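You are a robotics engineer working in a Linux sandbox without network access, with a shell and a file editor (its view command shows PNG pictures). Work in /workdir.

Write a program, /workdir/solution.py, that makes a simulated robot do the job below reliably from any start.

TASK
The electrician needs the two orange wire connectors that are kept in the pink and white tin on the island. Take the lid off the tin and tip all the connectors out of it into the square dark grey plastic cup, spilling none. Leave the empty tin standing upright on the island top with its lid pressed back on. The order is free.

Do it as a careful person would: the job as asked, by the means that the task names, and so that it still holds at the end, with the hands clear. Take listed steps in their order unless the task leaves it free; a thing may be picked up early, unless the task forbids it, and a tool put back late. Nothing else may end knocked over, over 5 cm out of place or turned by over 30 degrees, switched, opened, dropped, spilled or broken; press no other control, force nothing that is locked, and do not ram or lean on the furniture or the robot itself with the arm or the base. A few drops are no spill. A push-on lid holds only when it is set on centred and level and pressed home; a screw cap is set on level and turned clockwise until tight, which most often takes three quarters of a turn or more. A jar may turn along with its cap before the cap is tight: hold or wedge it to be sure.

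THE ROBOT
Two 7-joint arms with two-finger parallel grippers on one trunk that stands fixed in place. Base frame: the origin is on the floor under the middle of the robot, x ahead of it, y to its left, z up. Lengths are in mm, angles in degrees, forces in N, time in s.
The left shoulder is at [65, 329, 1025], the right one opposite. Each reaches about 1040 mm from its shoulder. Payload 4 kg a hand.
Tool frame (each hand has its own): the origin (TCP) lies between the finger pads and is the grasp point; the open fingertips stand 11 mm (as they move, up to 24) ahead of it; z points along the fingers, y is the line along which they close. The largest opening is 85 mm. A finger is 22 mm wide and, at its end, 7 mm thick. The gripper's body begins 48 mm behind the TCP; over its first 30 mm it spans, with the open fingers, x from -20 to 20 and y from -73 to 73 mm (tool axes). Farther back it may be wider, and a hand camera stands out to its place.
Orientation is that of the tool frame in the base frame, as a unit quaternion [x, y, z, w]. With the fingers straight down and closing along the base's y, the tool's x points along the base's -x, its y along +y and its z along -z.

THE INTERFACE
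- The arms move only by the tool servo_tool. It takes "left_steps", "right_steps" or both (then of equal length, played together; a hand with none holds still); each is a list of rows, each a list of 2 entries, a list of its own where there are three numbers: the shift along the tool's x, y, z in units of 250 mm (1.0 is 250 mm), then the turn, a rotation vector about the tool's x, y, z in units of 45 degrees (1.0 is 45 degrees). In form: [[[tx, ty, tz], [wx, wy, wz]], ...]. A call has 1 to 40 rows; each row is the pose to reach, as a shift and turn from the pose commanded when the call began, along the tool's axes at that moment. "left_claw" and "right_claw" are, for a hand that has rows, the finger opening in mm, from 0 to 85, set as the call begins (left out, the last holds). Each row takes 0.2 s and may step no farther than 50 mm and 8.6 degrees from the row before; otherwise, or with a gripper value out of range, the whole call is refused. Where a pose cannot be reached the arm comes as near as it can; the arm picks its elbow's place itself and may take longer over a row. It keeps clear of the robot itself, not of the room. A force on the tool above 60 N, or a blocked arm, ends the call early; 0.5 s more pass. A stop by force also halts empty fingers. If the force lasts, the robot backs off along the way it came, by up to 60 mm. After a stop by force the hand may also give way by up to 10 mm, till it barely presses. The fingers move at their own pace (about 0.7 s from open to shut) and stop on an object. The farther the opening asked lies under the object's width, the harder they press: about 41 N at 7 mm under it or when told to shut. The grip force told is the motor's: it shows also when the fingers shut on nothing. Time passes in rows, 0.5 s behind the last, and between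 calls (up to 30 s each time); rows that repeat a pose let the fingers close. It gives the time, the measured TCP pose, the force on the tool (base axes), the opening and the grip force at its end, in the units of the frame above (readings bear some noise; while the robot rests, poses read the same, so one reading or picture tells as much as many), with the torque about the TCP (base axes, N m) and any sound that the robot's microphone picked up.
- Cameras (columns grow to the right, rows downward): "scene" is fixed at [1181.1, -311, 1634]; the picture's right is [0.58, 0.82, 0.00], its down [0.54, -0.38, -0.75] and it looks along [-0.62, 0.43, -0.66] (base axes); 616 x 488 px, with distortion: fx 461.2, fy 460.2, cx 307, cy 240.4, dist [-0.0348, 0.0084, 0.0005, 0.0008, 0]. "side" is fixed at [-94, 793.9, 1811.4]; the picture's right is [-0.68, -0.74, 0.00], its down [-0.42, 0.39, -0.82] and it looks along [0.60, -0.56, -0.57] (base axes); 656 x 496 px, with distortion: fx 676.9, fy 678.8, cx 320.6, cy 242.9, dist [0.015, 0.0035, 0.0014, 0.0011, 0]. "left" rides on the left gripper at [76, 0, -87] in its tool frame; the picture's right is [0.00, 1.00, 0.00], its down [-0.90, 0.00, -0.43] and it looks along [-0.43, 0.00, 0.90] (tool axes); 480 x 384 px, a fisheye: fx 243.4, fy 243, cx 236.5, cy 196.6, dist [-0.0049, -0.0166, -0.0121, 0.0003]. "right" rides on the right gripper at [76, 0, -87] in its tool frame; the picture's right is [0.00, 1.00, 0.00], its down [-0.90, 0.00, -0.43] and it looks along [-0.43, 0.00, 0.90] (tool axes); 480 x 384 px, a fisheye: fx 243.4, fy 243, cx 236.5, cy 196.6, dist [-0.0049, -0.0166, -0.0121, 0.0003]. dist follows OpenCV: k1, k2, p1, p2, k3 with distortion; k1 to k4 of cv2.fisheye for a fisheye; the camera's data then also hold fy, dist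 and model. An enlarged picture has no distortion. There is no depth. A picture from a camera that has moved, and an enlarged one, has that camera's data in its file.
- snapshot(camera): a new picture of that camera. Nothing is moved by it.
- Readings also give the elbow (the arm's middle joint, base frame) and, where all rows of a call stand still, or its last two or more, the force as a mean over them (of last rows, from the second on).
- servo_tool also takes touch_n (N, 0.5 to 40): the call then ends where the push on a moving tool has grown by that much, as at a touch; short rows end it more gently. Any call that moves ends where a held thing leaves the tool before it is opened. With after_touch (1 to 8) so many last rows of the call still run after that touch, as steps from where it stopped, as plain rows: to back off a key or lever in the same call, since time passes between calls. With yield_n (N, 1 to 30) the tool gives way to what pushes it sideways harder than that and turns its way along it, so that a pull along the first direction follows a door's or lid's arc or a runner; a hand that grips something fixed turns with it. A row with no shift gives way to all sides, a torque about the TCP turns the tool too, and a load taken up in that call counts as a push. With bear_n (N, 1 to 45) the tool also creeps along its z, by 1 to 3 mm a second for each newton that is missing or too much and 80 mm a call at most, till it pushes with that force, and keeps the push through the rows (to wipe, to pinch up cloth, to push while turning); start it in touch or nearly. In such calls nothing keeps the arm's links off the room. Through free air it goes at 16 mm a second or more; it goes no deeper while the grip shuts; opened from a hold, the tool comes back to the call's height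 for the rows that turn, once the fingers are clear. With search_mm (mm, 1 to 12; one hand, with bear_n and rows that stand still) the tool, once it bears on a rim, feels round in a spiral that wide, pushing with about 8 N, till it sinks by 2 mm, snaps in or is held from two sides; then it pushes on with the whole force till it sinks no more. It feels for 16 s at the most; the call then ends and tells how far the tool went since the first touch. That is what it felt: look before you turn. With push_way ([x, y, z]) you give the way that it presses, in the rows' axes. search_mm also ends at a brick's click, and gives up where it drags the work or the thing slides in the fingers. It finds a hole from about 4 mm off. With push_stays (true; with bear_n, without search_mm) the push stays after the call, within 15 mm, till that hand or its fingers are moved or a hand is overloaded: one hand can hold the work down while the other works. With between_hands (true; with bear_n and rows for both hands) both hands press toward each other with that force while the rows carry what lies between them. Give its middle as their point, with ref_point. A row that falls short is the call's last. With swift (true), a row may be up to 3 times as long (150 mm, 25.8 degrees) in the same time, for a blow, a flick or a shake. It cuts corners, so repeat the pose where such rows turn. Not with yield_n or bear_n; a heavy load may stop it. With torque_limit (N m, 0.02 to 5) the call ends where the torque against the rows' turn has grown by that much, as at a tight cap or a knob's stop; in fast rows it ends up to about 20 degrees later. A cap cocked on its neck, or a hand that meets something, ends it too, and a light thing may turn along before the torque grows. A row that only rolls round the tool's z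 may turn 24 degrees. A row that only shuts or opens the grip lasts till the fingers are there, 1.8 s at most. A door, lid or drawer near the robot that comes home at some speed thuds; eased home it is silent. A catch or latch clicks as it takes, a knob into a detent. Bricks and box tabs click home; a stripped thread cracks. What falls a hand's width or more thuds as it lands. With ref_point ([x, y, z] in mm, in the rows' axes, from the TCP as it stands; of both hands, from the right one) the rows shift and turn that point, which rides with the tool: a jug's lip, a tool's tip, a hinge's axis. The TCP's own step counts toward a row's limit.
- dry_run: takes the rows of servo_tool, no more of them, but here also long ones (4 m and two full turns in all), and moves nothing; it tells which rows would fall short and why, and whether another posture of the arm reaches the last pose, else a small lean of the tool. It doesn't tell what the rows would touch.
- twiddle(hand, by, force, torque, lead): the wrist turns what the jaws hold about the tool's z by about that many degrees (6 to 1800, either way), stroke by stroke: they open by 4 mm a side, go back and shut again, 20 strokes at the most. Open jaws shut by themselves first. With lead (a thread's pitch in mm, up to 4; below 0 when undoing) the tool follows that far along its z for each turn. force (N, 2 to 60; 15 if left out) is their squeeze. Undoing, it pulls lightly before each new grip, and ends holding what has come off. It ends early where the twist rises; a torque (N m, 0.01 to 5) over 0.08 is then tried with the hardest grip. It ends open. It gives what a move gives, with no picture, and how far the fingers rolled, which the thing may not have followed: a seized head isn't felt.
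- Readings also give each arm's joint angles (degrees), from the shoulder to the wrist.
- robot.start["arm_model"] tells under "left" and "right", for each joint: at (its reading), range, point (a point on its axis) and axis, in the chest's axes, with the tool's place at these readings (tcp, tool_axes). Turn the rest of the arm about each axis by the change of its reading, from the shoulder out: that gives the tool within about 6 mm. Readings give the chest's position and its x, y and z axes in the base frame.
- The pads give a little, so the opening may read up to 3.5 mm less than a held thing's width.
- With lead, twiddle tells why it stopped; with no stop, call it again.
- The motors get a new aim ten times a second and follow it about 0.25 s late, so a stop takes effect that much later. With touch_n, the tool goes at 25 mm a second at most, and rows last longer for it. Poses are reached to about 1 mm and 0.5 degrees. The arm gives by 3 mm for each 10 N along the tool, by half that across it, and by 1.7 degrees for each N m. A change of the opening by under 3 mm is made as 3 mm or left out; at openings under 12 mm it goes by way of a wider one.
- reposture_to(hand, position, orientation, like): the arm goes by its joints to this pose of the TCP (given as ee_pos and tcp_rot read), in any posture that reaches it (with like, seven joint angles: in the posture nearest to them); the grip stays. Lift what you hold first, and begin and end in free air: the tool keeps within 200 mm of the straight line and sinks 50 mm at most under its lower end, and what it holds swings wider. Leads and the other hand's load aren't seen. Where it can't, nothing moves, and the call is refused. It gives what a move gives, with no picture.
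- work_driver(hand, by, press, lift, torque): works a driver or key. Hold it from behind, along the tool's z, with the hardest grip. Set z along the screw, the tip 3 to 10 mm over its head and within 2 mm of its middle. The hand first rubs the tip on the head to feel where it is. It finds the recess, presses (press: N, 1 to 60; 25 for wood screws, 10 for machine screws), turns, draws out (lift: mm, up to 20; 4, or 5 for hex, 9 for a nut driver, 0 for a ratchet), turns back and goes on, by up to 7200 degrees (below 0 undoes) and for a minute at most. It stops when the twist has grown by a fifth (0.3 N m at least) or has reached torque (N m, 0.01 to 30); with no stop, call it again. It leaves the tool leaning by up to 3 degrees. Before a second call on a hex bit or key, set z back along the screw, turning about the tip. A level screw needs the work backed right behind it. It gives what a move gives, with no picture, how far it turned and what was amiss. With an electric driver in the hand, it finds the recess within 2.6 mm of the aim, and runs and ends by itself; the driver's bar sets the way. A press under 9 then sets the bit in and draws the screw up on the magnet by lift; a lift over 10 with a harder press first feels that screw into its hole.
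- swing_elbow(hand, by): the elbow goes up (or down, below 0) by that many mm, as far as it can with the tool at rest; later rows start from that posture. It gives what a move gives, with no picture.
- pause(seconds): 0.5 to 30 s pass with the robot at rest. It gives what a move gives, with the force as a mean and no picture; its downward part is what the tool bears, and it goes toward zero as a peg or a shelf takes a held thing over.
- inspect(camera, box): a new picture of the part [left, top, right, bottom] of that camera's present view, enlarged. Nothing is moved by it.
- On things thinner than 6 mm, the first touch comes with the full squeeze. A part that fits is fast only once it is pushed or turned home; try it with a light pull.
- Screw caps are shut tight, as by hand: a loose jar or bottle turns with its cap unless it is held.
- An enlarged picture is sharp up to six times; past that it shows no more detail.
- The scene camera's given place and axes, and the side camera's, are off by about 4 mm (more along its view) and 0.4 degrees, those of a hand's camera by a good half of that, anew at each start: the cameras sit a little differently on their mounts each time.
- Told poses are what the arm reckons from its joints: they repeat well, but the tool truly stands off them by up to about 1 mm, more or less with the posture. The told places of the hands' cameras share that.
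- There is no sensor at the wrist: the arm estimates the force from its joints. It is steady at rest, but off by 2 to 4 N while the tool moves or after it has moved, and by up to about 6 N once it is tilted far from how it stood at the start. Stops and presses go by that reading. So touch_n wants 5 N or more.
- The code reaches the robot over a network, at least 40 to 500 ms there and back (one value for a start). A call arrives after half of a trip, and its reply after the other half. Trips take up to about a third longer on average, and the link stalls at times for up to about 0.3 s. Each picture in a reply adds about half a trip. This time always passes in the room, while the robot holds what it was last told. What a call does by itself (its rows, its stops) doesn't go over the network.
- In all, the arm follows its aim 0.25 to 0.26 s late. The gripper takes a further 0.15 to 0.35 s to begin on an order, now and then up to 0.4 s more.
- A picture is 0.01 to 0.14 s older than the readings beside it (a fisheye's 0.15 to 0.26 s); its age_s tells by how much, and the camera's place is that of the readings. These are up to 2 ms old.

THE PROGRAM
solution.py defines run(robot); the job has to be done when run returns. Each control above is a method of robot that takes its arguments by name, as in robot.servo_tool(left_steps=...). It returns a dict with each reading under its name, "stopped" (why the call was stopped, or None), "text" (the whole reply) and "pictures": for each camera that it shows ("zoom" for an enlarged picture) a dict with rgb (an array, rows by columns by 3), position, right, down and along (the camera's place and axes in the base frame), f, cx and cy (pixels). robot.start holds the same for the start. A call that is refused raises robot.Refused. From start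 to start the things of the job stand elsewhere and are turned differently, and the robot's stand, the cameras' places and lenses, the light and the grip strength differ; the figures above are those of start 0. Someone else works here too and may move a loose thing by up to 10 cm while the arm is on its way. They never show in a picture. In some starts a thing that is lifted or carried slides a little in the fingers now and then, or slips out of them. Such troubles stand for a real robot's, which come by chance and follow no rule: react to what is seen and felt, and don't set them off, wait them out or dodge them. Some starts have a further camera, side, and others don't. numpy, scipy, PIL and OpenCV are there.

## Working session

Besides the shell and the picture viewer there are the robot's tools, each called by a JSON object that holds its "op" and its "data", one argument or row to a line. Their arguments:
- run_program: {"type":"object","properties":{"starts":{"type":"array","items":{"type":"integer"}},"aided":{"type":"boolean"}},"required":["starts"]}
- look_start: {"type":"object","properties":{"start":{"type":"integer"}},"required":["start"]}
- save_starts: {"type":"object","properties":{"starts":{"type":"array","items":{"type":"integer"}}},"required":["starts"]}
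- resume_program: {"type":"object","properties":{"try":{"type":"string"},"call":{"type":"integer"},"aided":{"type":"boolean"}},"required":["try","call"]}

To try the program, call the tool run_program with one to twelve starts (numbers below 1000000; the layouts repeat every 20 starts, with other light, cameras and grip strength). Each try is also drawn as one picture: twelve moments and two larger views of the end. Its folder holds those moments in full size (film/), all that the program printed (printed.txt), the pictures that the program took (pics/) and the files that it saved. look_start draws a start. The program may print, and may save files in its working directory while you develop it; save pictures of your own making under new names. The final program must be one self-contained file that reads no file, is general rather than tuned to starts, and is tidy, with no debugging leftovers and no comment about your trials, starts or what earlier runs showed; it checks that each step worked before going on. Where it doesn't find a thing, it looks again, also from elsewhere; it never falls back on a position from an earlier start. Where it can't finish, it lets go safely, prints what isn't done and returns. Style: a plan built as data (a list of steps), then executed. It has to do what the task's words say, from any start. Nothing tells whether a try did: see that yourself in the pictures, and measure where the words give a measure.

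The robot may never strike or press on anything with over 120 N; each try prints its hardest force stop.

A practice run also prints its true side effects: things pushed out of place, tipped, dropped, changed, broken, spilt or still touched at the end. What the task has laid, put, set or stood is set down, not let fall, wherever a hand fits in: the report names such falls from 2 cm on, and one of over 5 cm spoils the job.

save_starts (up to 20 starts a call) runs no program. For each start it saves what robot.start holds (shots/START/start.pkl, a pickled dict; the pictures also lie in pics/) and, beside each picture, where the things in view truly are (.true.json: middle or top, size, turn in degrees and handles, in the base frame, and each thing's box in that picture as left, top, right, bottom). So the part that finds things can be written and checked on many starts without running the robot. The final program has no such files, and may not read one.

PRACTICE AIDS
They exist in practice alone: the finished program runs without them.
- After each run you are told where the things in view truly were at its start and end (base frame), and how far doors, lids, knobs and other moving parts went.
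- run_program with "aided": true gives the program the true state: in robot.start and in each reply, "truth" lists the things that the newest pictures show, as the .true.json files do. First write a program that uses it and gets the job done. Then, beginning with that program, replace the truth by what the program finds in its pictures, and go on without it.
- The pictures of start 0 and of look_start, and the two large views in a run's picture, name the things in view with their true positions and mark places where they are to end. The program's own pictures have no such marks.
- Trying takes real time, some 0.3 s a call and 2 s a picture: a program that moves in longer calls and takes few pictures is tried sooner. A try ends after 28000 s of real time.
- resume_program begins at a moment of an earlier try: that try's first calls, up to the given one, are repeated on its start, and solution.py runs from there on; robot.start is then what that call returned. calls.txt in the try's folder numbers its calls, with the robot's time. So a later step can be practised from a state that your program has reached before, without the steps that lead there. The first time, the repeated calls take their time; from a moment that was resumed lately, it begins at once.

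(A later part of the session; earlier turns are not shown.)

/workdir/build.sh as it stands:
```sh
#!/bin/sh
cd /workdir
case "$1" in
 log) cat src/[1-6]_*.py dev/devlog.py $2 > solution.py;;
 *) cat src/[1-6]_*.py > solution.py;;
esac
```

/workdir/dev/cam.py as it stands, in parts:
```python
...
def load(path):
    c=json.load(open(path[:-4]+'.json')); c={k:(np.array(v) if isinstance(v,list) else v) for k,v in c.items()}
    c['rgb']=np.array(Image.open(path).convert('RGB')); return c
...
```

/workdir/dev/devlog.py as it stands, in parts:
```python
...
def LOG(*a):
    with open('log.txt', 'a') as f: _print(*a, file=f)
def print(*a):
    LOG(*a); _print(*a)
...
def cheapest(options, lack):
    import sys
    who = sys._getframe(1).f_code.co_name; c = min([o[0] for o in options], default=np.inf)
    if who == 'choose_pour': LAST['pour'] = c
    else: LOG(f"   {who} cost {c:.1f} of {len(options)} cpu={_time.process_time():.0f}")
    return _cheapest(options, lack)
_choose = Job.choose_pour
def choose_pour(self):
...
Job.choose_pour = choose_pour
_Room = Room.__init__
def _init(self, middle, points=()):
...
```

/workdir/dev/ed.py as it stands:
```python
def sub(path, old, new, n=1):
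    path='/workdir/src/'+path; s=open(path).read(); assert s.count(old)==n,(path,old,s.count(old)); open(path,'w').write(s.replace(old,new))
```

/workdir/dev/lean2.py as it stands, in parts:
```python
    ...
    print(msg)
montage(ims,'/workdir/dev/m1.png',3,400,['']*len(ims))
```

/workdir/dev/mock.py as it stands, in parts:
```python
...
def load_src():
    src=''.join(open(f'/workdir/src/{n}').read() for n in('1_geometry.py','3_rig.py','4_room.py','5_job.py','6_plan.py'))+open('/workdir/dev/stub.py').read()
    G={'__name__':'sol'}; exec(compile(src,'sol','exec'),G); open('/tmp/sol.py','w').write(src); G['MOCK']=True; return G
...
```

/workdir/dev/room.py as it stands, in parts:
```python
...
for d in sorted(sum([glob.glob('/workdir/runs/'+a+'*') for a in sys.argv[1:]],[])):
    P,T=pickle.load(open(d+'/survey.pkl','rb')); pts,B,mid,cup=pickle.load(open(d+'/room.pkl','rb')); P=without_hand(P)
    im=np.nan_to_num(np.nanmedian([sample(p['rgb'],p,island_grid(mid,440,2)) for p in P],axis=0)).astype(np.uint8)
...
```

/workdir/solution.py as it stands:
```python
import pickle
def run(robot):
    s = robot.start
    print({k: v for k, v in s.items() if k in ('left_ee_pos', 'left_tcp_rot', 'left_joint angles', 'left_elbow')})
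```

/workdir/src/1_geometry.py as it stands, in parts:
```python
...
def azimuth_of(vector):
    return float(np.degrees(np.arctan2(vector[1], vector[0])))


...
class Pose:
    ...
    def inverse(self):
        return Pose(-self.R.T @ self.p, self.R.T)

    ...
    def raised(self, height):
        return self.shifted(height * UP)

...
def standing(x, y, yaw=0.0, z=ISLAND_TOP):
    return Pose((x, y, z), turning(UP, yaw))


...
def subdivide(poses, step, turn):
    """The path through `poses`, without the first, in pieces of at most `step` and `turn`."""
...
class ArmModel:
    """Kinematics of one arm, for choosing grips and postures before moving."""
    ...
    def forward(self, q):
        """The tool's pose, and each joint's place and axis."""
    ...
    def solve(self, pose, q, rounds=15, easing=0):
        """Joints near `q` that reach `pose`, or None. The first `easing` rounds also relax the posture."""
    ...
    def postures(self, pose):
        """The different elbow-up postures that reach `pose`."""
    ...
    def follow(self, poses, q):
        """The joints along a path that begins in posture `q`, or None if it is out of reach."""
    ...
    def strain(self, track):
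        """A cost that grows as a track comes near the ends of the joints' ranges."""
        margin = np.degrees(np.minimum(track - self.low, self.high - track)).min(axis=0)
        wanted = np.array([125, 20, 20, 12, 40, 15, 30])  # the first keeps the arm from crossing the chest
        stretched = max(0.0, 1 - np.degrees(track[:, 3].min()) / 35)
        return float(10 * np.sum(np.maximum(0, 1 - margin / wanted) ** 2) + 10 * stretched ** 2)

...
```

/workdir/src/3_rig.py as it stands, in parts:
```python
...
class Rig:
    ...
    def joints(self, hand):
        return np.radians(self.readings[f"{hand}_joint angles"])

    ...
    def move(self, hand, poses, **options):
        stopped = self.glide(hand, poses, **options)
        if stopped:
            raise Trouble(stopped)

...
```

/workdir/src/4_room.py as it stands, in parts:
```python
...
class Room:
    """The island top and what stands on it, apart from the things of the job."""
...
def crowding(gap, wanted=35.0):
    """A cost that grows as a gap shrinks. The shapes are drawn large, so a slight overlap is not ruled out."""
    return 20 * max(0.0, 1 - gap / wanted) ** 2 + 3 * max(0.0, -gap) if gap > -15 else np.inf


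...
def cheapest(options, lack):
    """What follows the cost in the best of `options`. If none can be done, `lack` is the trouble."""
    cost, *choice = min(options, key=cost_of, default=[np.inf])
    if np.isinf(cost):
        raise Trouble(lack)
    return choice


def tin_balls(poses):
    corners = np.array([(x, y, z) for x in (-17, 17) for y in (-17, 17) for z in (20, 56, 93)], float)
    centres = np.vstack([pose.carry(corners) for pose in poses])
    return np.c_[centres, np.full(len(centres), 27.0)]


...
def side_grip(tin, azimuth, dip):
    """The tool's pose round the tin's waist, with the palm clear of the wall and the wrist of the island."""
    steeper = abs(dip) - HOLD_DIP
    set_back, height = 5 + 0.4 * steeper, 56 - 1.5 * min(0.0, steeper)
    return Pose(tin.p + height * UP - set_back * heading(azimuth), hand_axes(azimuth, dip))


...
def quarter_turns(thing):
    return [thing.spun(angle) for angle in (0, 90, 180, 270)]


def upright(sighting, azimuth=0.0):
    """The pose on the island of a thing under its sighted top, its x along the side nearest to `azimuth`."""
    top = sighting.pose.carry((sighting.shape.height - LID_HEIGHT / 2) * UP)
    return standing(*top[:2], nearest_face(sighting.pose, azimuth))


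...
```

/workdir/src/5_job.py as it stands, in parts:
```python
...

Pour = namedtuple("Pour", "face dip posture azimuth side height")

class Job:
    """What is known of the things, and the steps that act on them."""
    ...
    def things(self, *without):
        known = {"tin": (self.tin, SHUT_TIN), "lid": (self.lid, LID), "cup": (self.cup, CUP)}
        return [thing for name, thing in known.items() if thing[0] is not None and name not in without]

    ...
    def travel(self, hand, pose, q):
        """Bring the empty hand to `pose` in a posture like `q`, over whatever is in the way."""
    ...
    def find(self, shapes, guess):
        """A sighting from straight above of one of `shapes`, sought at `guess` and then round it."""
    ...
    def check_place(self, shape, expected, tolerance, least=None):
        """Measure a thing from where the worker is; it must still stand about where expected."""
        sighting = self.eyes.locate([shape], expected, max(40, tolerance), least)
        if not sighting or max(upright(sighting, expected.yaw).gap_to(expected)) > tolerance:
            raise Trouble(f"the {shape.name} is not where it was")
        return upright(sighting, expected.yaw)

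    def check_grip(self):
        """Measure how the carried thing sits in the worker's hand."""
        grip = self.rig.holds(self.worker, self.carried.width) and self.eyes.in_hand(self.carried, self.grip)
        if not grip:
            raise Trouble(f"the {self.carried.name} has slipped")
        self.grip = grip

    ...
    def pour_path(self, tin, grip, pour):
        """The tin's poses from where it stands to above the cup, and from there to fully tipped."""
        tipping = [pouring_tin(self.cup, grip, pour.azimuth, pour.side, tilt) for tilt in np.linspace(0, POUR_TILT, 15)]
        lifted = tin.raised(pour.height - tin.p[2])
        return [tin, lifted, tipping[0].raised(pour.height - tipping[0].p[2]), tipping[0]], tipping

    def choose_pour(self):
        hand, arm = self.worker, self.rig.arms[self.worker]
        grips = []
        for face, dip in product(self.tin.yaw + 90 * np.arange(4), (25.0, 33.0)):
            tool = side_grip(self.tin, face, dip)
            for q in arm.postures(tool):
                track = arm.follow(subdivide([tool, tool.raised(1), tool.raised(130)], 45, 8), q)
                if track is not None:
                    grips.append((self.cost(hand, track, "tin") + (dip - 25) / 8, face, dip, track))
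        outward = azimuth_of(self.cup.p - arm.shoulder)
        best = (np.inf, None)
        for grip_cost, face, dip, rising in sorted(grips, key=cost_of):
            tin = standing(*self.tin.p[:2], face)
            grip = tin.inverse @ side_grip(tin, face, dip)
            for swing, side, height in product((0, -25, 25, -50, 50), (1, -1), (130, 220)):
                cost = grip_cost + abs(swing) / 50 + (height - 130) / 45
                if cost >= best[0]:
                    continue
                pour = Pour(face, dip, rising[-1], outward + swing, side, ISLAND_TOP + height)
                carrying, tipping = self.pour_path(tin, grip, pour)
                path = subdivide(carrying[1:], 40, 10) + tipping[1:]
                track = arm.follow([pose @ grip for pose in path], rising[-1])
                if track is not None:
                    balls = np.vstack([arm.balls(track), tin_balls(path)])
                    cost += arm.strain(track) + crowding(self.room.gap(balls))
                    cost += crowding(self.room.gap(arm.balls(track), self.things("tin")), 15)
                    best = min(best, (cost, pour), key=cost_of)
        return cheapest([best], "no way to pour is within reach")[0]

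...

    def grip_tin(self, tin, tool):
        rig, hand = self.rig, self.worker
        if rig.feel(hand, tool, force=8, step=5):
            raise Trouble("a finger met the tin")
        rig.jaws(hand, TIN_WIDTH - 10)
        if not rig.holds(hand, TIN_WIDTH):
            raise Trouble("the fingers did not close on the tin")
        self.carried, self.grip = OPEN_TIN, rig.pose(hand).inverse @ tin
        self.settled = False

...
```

{"op": "resume_program", "data": {
  "try": "024_start200",
  "call": 88
}}

```text
start 200: the program ran to its end; ended at 186 s after 0 calls; force stops 0; side effects: tea tin tipped; tea tin is still touched; picture: runs/027_start200/film.png
truly, at the start (base frame, mm): tea tin middle [581.0, 210.0, 946.0], turned 90.0 degrees; parts cup middle [719.0, 301.0, 932.0], turned 9.0 degrees; island top top [1000.0, 0.0, 890.0], turned 90.0 degrees; lid middle [581.0, 210.0, 997.0], turned 90.0 degrees; fitting list middle [575.0, -95.0, 893.0], its own corners [[662.0, 58.0, 893.0], [448.0, 28.0, 893.0], [487.0, -248.0, 893.0], [701.0, -218.0, 893.0]], 100% lying open; clipboard middle [577.0, -113.0, 896.0], turned -172.0 degrees; first clipboard clip middle [597.0, -254.0, 908.0], turned to -0.0 degrees (shut 0.0, open 30.0)
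truly, at the end (base frame, mm): tea tin middle [792.0, 247.0, 1075.0], turned -156.0 degrees; parts cup middle [719.0, 301.0, 932.0], turned 9.0 degrees; island top top [1000.0, 0.0, 890.0], turned 90.0 degrees; glue bottle middle [688.0, 427.0, 982.0], turned 55.0 degrees; tape measure middle [793.0, 439.0, 929.0], turned 80.0 degrees; red tape measure hook middle [797.0, 460.0, 901.0], slid to -0.0 (shut 0.0, open 75.0); island pan unit upper drawer middle [648.0, 272.0, 775.0], slid to 0.0 (shut 0.0, open 454.0); bored flap door middle [1090.0, 230.0, 899.0], turned 92.0 degrees; tape roll middle [889.0, -51.0, 908.0], turned 90.0 degrees; first clipboard clip middle [597.0, -254.0, 908.0], turned to -0.0 degrees (shut 0.0, open 30.0); lid middle [554.0, 493.0, 899.0], turned 90.0 degrees; clipboard middle [577.0, -113.0, 896.0], turned -172.0 degrees; fitting list middle [575.0, -95.0, 893.0], its own corners [[662.0, 58.0, 893.0], [448.0, 28.0, 893.0], [487.0, -248.0, 893.0], [701.0, -218.0, 893.0]], 100% lying open; rubber mallet middle [1015.0, -165.0, 919.0], turned 90.0 degrees
truly, parts that move: first clipboard clip turns from 0 (shut) to 30 (open) degrees: -0 at the start, -0 to -0 on the way, -0 at the end; red tape measure hook slides from 0 (shut) to 75 (open) mm: -0 at the start, -0 to -0 on the way, -0 at the end; island pan unit upper drawer slides from 0 (shut) to 454 (open) mm: 0 at the start, 0 to 0 on the way, 0 at the end; yellow tape measure hook slides from 0 (shut) to 75 (open) mm: -0 at the start, -0 to -0 on the way, -0 at the end; island pan unit centre drawer slides from 0 (shut) to 454 (open) mm: 0 at the start, 0 to 0 on the way, 0 at the end; island linen unit upper drawer slides from 0 (shut) to 454 (open) mm: 0 at the start, 0 to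 0 on the way, 0 at the end
{'left_ee_pos': [787.6, 242.1, 1081.9], 'left_tcp_rot': [0.474, 0.812, 0.332, 0.074], 'left_joint angles': [39.6, 66.4, 102.4, 36.7, -57.2, 86.5, -112.8], 'left_elbow': [368.0, 93.1, 1188.1]}
```

```bash
cd /workdir && ./build.sh && cat > dev/pourcmp.py <<'EOF'
import glob,re,json,sys,pickle,numpy as np
sys.path.insert(0,'/workdir'); import solution as S
def cases():
    for d in sorted(glob.glob('/workdir/runs/01[2389]_*'))+sorted(glob.glob('/workdir/runs/02[5]_*')):
        L=open(d+'/log.txt').read()
        if 'Could' in L: continue
        n=int(d.split('start')[1]); st=pickle.load(open(f'/workdir/shots/{n%20}/start.pkl','rb'))
        a=L.index('STEP take_tin'); b=L.index('STEP empty_tin'); c=L.index('STEP stand_tin')
        cup=re.findall(r'locate cup: (\S+) y(\S+)',L[a:b])[-1]; tin=re.findall(r'locate open tin: (\S+) y(\S+)',L[a:b])[-1]
        face,dip,az,side,h=map(float,re.search(r'face (\S+) dip (\S+) az (\S+) side (\S+) h (\S+)',L).groups())
        qs=[(m[1],np.array(json.loads(m[2]))) for m in re.finditer(r'#\d+ \S+ ser (\w) .*q=(\[[^]]*\])',L[b:c])]
        hand={'l':'left','r':'right'}[qs[0][0]]
        yield d,n,st,hand,S.standing(*json.loads(cup[0])[:2],float(cup[1])),S.standing(*json.loads(tin[0])[:2],face),S.Pour(face,dip,None,az,side,h),[q for _,q in qs]
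def swivel(arm,q,deg):
    pose=arm.forward(q)[0]
    for _ in range(int(abs(deg)//4)):
        tool,P,A=arm.forward(q); J=np.vstack([np.cross(A,tool.p-P).T/300,A.T]); n=np.linalg.svd(J)[2][-1]
        q2=arm.solve(pose,q+n*np.sign(n[2])*np.sign(deg)*np.radians(4)/max(abs(n[2]),.3))
        if q2 is None: break
        q=q2
    return q
if __name__=='__main__':
  f=lambda q: str(np.degrees(q).round().astype(int).tolist()).replace(' ','')
  for d,n,st,hand,cup,tin,pour,qs in cases():
    arm=S.ArmModel(st,hand); job=S.Job.__new__(S.Job); job.cup=cup
    grip=tin.inverse@S.side_grip(tin,pour.face,pour.dip); carrying,tipping=job.pour_path(tin,grip,pour)
    path=[p@grip for p in S.subdivide(carrying[1:],40,10)+tipping[1:]]
    q0=arm.solve(carrying[1]@grip,np.radians(qs[0])); t=arm.follow(path,q0)
    alt=[arm.follow(path,swivel(arm,q0,s)) for s in(-24,-12,12,24)]
    print(n,'act',f(np.radians(qs[-3])),'pred',t is not None and f(t[-1]),'min6',t is not None and int(np.degrees(abs(t[:,5]).min())),'alt',[None if a is None else (int(np.degrees(abs(a[-1]-t[-1]).max())),int(arm.strain(a))) for a in alt] if t is not None else '')
EOF
python dev/pourcmp.py
```

```text
100 act [63,61,64,90,-125,-37,-93] pred [67,76,87,90,-172,-25,-58] min6 25 alt [(33, 3), (14, 6), (1, 10), None]
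101 act [-2,47,1,94,-135,64,1] pred [-8,48,-9,94,-134,59,6] min6 24 alt [(17, 0), (8, 0), (8, 0), (17, 0)]
105 act [-26,55,-60,107,171,54,23] pred [-27,55,-61,106,169,54,25] min6 0 alt [(155, 0), (5, 7), (4, 6), None]
109 act [42,51,41,88,12,-42,113] pred [45,53,47,88,14,-42,107] min6 6 alt [(8, 0), (3, 0), (1, 0), (2, 0)]
112 act [21,51,-9,75,126,50,19] pred [29,51,6,76,124,43,11] min6 23 alt [(12, 0), (5, 0), (4, 0), (7, 0)]
116 act [-26,48,-52,109,-12,-55,-110] pred [44,47,57,112,-169,54,-17] min6 1 alt [(8, 6), (3, 6), (157, 0), (158, 0)]
122 act [10,44,-19,95,-5,-43,-136] pred [1,48,-35,95,-8,-44,-122] min6 1 alt [(7, 0), (5, 0), (9, 0), (22, 0)]
126 act [21,51,-10,74,128,49,19] pred [27,51,1,74,123,45,15] min6 30 alt [(17, 2), (8, 0), (8, 0), (15, 0)]
128 act [-9,41,-36,113,-8,-56,-126] pred [-18,47,-51,113,-11,-57,-112] min6 2 alt [(157, 6), (157, 6), (2, 0), (10, 0)]
130 act [67,62,66,88,-128,-36,-91] pred [72,75,86,88,-169,-27,-60] min6 27 alt [(26, 4), (11, 7), (1, 11), None]
131 act [-17,51,-38,108,2,-65,-125] pred [-16,50,-39,107,-1,-62,-124] min6 0 alt [(24, 0), (10, 0), (6, 0), (10, 0)]
133 act [-27,55,-53,94,169,44,21] pred [-27,56,-54,94,169,46,23] min6 4 alt [(156, 0), (155, 0), (2, 6), (7, 6)]
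134 act [37,47,47,102,14,-50,112] pred [41,50,53,103,14,-51,107] min6 2 alt [(5, 0), (1, 0), (0, 0), (156, 7)]
137 act [21,47,-8,95,137,66,2] pred [26,46,0,96,136,63,-2] min6 20 alt [(15, 0), (7, 0), (7, 0), (12, 0)]
139 act [9,49,-12,91,138,65,6] pred [19,48,4,91,134,60,-1] min6 5 alt [(17, 0), (2, 0), (0, 0), (70, 6)]
163 act [10,51,-7,76,127,49,17] pred [19,51,8,75,121,42,12] min6 24 alt [(5, 1), (5, 1), (7, 0), (16, 0)]
161 act [37,46,42,102,12,-50,116] pred [41,48,49,103,13,-50,111] min6 2 alt [(19, 0), (7, 0), (3, 0), (156, 7)]
162 act [12,44,-16,95,-5,-44,-138] pred [1,48,-34,95,-8,-44,-123] min6 1 alt [(7, 0), (6, 0), (9, 0), (23, 0)]
164 act [4,42,-18,98,-6,-45,-136] pred [-10,49,-41,98,-10,-47,-117] min6 0 alt [(4, 0), (3, 0), (8, 0), (21, 0)]
165 act [43,51,50,112,4,-65,114] pred [42,51,51,111,5,-65,114] min6 0 alt [(28, 0), (8, 0), None, None]
167 act [-37,38,-33,117,-8,-57,-129] pred [-49,46,-51,116,-11,-59,-114] min6 3 alt [(157, 6), (157, 6), (1, 0), (8, 0)]
168 act [-10,41,-37,114,-8,-56,-126] pred [-18,47,-51,114,-11,-58,-113] min6 2 alt [(157, 6), (157, 6), (1, 0), (7, 0)]
169 act [42,50,39,88,12,-40,115] pred [43,51,42,88,14,-42,111] min6 6 alt [(16, 0), (6, 0), (3, 0), (6, 0)]
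200 act [62,60,62,88,-124,-38,-95] pred [66,71,80,89,-153,-27,-73] min6 27 alt [(39, 0), (19, 2), (15, 9), (19, 10)]
```

```bash
cd /workdir && cat > solution.py <<'EOF'
def run(robot):
    s = robot.start
    print({k: v for k, v in s.items() if k in ('left_ee_pos', 'left_tcp_rot', 'left_joint angles', 'left_elbow')})
EOF
```

```text
(no output)
```

{"op": "resume_program", "data": {
  "try": "024_start200",
  "call": 86
}}

```text
start 200: the program ran to its end; ended at 179 s after 0 calls; force stops 0; side effects: tea tin is still touched; picture: runs/028_start200/film.png
truly, at the start (base frame, mm): tea tin middle [581.0, 210.0, 946.0], turned 90.0 degrees; parts cup middle [719.0, 301.0, 932.0], turned 9.0 degrees; island top top [1000.0, 0.0, 890.0], turned 90.0 degrees; lid middle [581.0, 210.0, 997.0], turned 90.0 degrees; fitting list middle [575.0, -95.0, 893.0], its own corners [[662.0, 58.0, 893.0], [448.0, 28.0, 893.0], [487.0, -248.0, 893.0], [701.0, -218.0, 893.0]], 100% lying open; clipboard middle [577.0, -113.0, 896.0], turned -172.0 degrees; first clipboard clip middle [597.0, -254.0, 908.0], turned to -0.0 degrees (shut 0.0, open 30.0)
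truly, at the end (base frame, mm): tea tin middle [582.0, 211.0, 1071.0], turned 90.0 degrees; parts cup middle [719.0, 301.0, 932.0], turned 9.0 degrees; island top top [1000.0, 0.0, 890.0], turned 90.0 degrees; glue bottle middle [688.0, 427.0, 982.0], turned 55.0 degrees; island pan unit upper drawer middle [648.0, 272.0, 775.0], slid to 0.0 (shut 0.0, open 454.0); lid middle [554.0, 493.0, 899.0], turned 90.0 degrees; tape measure middle [793.0, 439.0, 929.0], turned 80.0 degrees; fitting list middle [575.0, -95.0, 893.0], its own corners [[662.0, 58.0, 893.0], [448.0, 28.0, 893.0], [487.0, -248.0, 893.0], [701.0, -218.0, 893.0]], 100% lying open; first clipboard clip middle [597.0, -254.0, 908.0], turned to -0.0 degrees (shut 0.0, open 30.0); red tape measure hook middle [797.0, 460.0, 901.0], slid to -0.0 (shut 0.0, open 75.0); clipboard middle [577.0, -113.0, 896.0], turned -172.0 degrees; tape roll middle [889.0, -51.0, 908.0], turned 90.0 degrees
truly, parts that move: first clipboard clip turns from 0 (shut) to 30 (open) degrees: -0 at the start, -0 to -0 on the way, -0 at the end; red tape measure hook slides from 0 (shut) to 75 (open) mm: -0 at the start, -0 to -0 on the way, -0 at the end; island pan unit upper drawer slides from 0 (shut) to 454 (open) mm: 0 at the start, 0 to 0 on the way, 0 at the end; yellow tape measure hook slides from 0 (shut) to 75 (open) mm: -0 at the start, -0 to -0 on the way, -0 at the end; island pan unit centre drawer slides from 0 (shut) to 454 (open) mm: 0 at the start, 0 to 0 on the way, 0 at the end; island linen unit upper drawer slides from 0 (shut) to 454 (open) mm: 0 at the start, 0 to 0 on the way, 0 at the end
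{'left_ee_pos': [574.2, 209.7, 1074.6], 'left_tcp_rot': [0.843, 0.001, 0.537, 0.001], 'left_joint angles': [74.3, 9.8, 54.5, 132.6, -37.5, -24.4, 18.5], 'left_elbow': [88.0, 259.1, 1439.1]}
```

```bash
cd /workdir && cp -r src /tmp/src_024 && cat > /tmp/e2.py <<'EOF'
import sys,re; sys.path.insert(0,'/workdir/dev')
from ed import sub
s=open('/workdir/src/5_job.py').read()
a=s.index("    def choose_pour(self):"); b=s.index("    def grip_tin(self")
new='''    def pour_cost(self, path, grip, q):
        """The cost of taking the tin along `path`, beginning in a posture like `q`."""
        arm = self.rig.arms[self.worker]
        track = arm.follow([pose @ grip for pose in path], q)
        if track is None:
            return np.inf
        balls = arm.balls(track)
        return (arm.strain(track) + crowding(self.room.gap(np.vstack([balls, tin_balls(path)])))
                + crowding(self.room.gap(balls, self.things("tin")), 15))

    def best_pour(self, tin, grip, q, limit=np.inf):
        """The cheapest pour under `limit`. The arm picks its elbow's place itself, so either side is allowed for."""
        outward = azimuth_of(self.cup.p - self.rig.arms[self.worker].shoulder)
        best = (np.inf, None)
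        for swing, side, height in product((0, -25, 25, -50, 50), (1, -1), (130, 220)):
            pour = Pour(outward + swing, side, ISLAND_TOP + height)
            carrying, tipping = self.pour_path(tin, grip, pour)
            path = carrying[1:2] + subdivide(carrying[1:], 40, 10) + tipping[1:]
            cost = abs(swing) / 50 + (height - 130) / 45
            for swivel, most in ((0, np.inf), (-0.7, 12), (0.7, 12)):
                if cost < limit:
                    cost += min(most, self.pour_cost(path, grip, q + swivel * np.eye(7)[2]) / 2)
            if cost < limit:
                best, limit = (cost, pour), cost
        return best

    def choose_grip(self):
        """From which side, how steeply and in which posture the tin is best taken for pouring."""
        hand, arm = self.worker, self.rig.arms[self.worker]
        grips = []
        for tin, dip in product(quarter_turns(self.tin), (25.0, 33.0)):
            tool = side_grip(tin, tin.yaw, dip)
            for q in arm.postures(tool):
                track = arm.follow(subdivide([tool, tool.raised(1), tool.raised(130)], 45, 8), q)
                if track is not None:
                    grips.append((self.cost(hand, track, "tin") + (dip - 25) / 8, tin, dip, track[-1]))
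        best = (np.inf,)
        for grip_cost, tin, dip, q in sorted(grips, key=cost_of):
            if grip_cost < best[0]:
                cost, pour = self.best_pour(tin, side_grip(ORIGIN, 0, dip), q, best[0] - grip_cost)
                best = min(best, (grip_cost + cost, tin, dip, q, pour), key=cost_of)
        return cheapest([best], "no way to pour is within reach")

    def take_tin(self):
        rig, hand = self.rig, self.worker
        self.cup = upright(self.find([CUP], self.cup))
        self.tin = upright(self.find([OPEN_TIN], self.tin))
        self.tin, dip, q, self.pour = self.choose_grip()
        self.travel(hand, side_grip(self.tin, self.tin.yaw, dip).raised(130), q)
        for tolerance in (20, 6):
            self.tin = self.check_place(OPEN_TIN, self.tin, tolerance)
            tool = side_grip(self.tin, self.tin.yaw, dip)
            rig.move(hand, [tool.raised(88)], step=15)
        self.grip_tin(self.tin, tool)
        self.check_grip()
        self.pour = self.best_pour(self.tin, self.grip.inverse, rig.joints(hand))[1] or self.pour

'''
open('/workdir/src/5_job.py','w').write(s[:a]+new+s[b:])
sub('5_job.py','Pour = namedtuple("Pour", "face dip posture azimuth side height")','Pour = namedtuple("Pour", "azimuth side height")')
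EOF
python /tmp/e2.py && ./build.sh && cat > dev/pourplan.py <<'EOF'
import sys,time; sys.path.insert(0,'/workdir/dev')
from pourcmp import *
f=lambda q: str(np.degrees(q).round().astype(int).tolist()).replace(' ','')
seen=set()
for d in sorted(glob.glob('/workdir/runs/01[2389]_*'),reverse=True):
    n=int(d.split('start')[1])
    if n%20 in seen or (len(sys.argv)>1 and str(n%20) not in sys.argv[1:]): continue
    seen.add(n%20); L=open(d+'/log.txt').read()
    st=pickle.load(open(f'/workdir/shots/{n%20}/start.pkl','rb'))
    class R: start=st
    job=S.Job(R); pts,bare,tp,cp=pickle.load(open(d+'/room.pkl','rb')); job.room=S.Room(tp,pts)
    a=L.index('STEP take_tin'); b=L.index('STEP empty_tin')
    cup=re.findall(r'locate cup: (\S+) y(\S+)',L[a:b])[-1]; tin=re.findall(r'locate open tin: (\S+) y(\S+)',L[a:b])[-1]
    lid=re.findall(r'locate lid: (\S+) y(\S+)',L)[0]
    job.cup,job.tin,job.lid=[S.standing(*json.loads(x[0])[:2],float(x[1])) for x in(cup,tin,lid)]
    job.worker={'l':'left','r':'right'}[re.search(r'ser (\w)',L[b:])[1]]; arm=job.rig.arms[job.worker]
    t0=time.time(); tin,dip,q,pour=job.choose_grip(); grip=S.side_grip(S.ORIGIN,0,dip); t1=time.time()-t0
    def path(pour):
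        carrying,tipping=job.pour_path(tin,grip,pour); return carrying[1:2]+S.subdivide(carrying[1:],40,10)+tipping[1:]
    costs=[job.pour_cost(path(pour),grip,swivel(arm,q,s)) for s in(-36,-24,-12,0,12,24,36)]
    re_=[job.best_pour(tin,grip,swivel(arm,q,s))[0] for s in(-24,36)]
    print(n,re.search(r'pour cost (.*)',L)[1].replace('.0',''),'->',round(tin.yaw),dip,round(pour.azimuth),pour.side,pour.height,f(q),np.round(costs).tolist(),np.round(re_).tolist(),f'{t1:.0f}s',flush=True)
EOF
python dev/pourplan.py
```

```text
170 4.4 face -0 dip 25 az 42 side 1 h 1020 -> 0 33.0 -8 1 1110.0 [37,6,1,123,91,29,-112] [6.0, 3.0, 2.0, 0.0, 0.0, 0.0, 0.0] [7.0, 14.0] 1s
169 0.4 face 1 dip 25 az -21 side -1 h 1020 -> 1 25.0 -46 1 1020.0 [40,12,6,125,-65,-35,42] [0.0, 0.0, 0.0, 0.0, 0.0, 0.0, 0.0] [0.0, 1.0] 1s
168 0.1 face 270 dip 25 az -15 side 1 h 1020 -> -89 25.0 -40 1 1020.0 [-20,39,-3,79,-58,91,122] [1.0, 0.0, 0.0, 0.0, 0.0, 0.0, 1.0] [1.0, 6.0] 1s
167 0 face 44 dip 25 az -15 side -1 h 1020 -> -46 25.0 -40 1 1020.0 [40,23,0,107,73,71,-126] [0.0, 0.0, 0.0, 0.0, 0.0, 0.0, 0.0] [1.0, 1.0] 1s
165 1 face 0 dip 33 az -12 side -1 h 1020 -> 1 33.0 -12 -1 1020.0 [20,7,16,122,-26,-6,22] [4.0, 1.0, 0.0, 0.0, 0.0, inf, inf] [0.0, 1.0] 0s
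164 0 face 270 dip 25 az -14 side 1 h 1020 -> -90 25.0 -39 1 1020.0 [-15,35,-3,87,-61,87,123] [0.0, 0.0, 0.0, 0.0, 0.0, 0.0, 0.0] [0.0, 4.0] 1s
162 0 face 270 dip 25 az -22 side 1 h 1020 -> -89 25.0 -47 1 1020.0 [-15,36,-2,84,-61,86,122] [0.0, 0.0, 0.0, 0.0, 0.0, 0.0, 0.0] [0.0, 4.0] 1s
161 0 face 0 dip 25 az -12 side -1 h 1020 -> 0 33.0 -37 1 1020.0 [41,10,21,118,-82,-16,66] [0.0, 0.0, 0.0, 0.0, 0.0, 0.0, 0.0] [1.0, 1.0] 1s
160 6.6 face -0 dip 25 az 47 side 1 h 1020 -> 0 33.0 -2 1 1110.0 [28,5,3,125,100,21,-115] [6.0, 3.0, 1.0, 0.0, 0.0, 0.0, 0.0] [5.0, 14.0] 1s
166 6.1 face 1 dip 33 az 10 side -1 h 1020 -> 1 25.0 -41 1 1110.0 [15,10,5,128,-25,-24,17] [1.0, 1.0, 1.0, 1.0, 1.0, 1.0, 1.0] [3.0, 3.0] 2s
163 7.3 face 90 dip 25 az 23 side -1 h 1110 -> 0 33.0 23 -1 1110.0 [26,8,21,122,-35,-7,29] [inf, inf, 2.0, 3.0, 3.0, 1.0, 1.0] [inf, 16.0] 2s
139 3.1 face 269 dip 33 az 22 side -1 h 1020 -> -90 25.0 -3 1 1020.0 [-18,40,-1,76,121,-94,-59] [0.0, 0.0, 0.0, 0.0, 0.0, 4.0, 12.0] [5.0, 17.0] 1s
137 4.5 face -0 dip 33 az 12 side -1 h 1020 -> 0 25.0 12 1 1020.0 [30,12,8,124,-47,-27,32] [0.0, 0.0, 1.0, 4.0, 10.0, 10.0, 0.0] [4.0, 0.0] 1s
135 6.5 face 270 dip 25 az 10 side -1 h 1020 -> -90 25.0 10 -1 1020.0 [-13,39,0,79,118,-89,-60] [1.0, 1.0, 1.0, 1.0, 1.0, 1.0, 2.0] [2.0, 10.0] 2s
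134 0.1 face 0 dip 25 az -10 side -1 h 1020 -> 1 25.0 -10 -1 1020.0 [43,18,6,116,-72,-35,48] [0.0, 0.0, 0.0, 0.0, 0.0, 0.0, 0.0] [3.0, 4.0] 0s
133 0.8 face -1 dip 25 az -4 side -1 h 1020 -> -1 25.0 -4 -1 1020.0 [26,18,9,117,-38,-22,27] [1.0, 1.0, 1.0, 1.0, 1.0, 8.0, 8.0] [4.0, 0.0] 1s
131 4 face -1 dip 33 az -9 side 1 h 1110 -> -1 33.0 -9 1 1110.0 [37,16,3,110,86,27,-106] [9.0, 8.0, 3.0, 1.0, 0.0, 0.0, 0.0] [11.0, 2.0] 1s
116 6.9 face 0 dip 25 az -6 side 1 h 1020 -> 1 25.0 -7 1 1020.0 [27,11,7,126,-44,-27,30] [inf, 6.0, 6.0, 7.0, 7.0, 0.0, 0.0] [6.0, 1.0] 1s
112 3.1 face -1 dip 25 az 10 side -1 h 1020 -> -1 25.0 10 -1 1020.0 [36,18,-2,116,111,36,-132] [0.0, 0.0, 0.0, 0.0, 0.0, 0.0, 0.0] [1.0, 3.0] 1s
```

```bash
cd /workdir && python - <<'EOF'
s=open('dev/devlog.py').read()
a=s.index("_choose = Job.choose_pour"); b=s.index("_Room = Room.__init__")
s=s[:a]+'''_best = Job.best_pour
def best_pour(self, tin, grip, q, limit=np.inf):
    import sys
    c, p = _best(self, tin, grip, q, limit)
    if sys._getframe(1).f_code.co_name == 'take_tin':
        r = p or self.pour
        LOG(f"   pour cost {LAST.pop('pour'):.1f}/{c:.1f} face {tin.yaw:.0f} dip {np.degrees(np.arcsin(-grip.R[2,2])):.0f} az {r.azimuth:.0f} side {r.side} h {r.height} was {self.pour}")
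    return c, p
Job.best_pour = best_pour
'''+s[b:]
s=s.replace("who == 'choose_pour'","who == 'choose_grip'")
open('dev/devlog.py','w').write(s)
EOF
./build.sh log && python -c "import solution"
```

```text
(no output)
```

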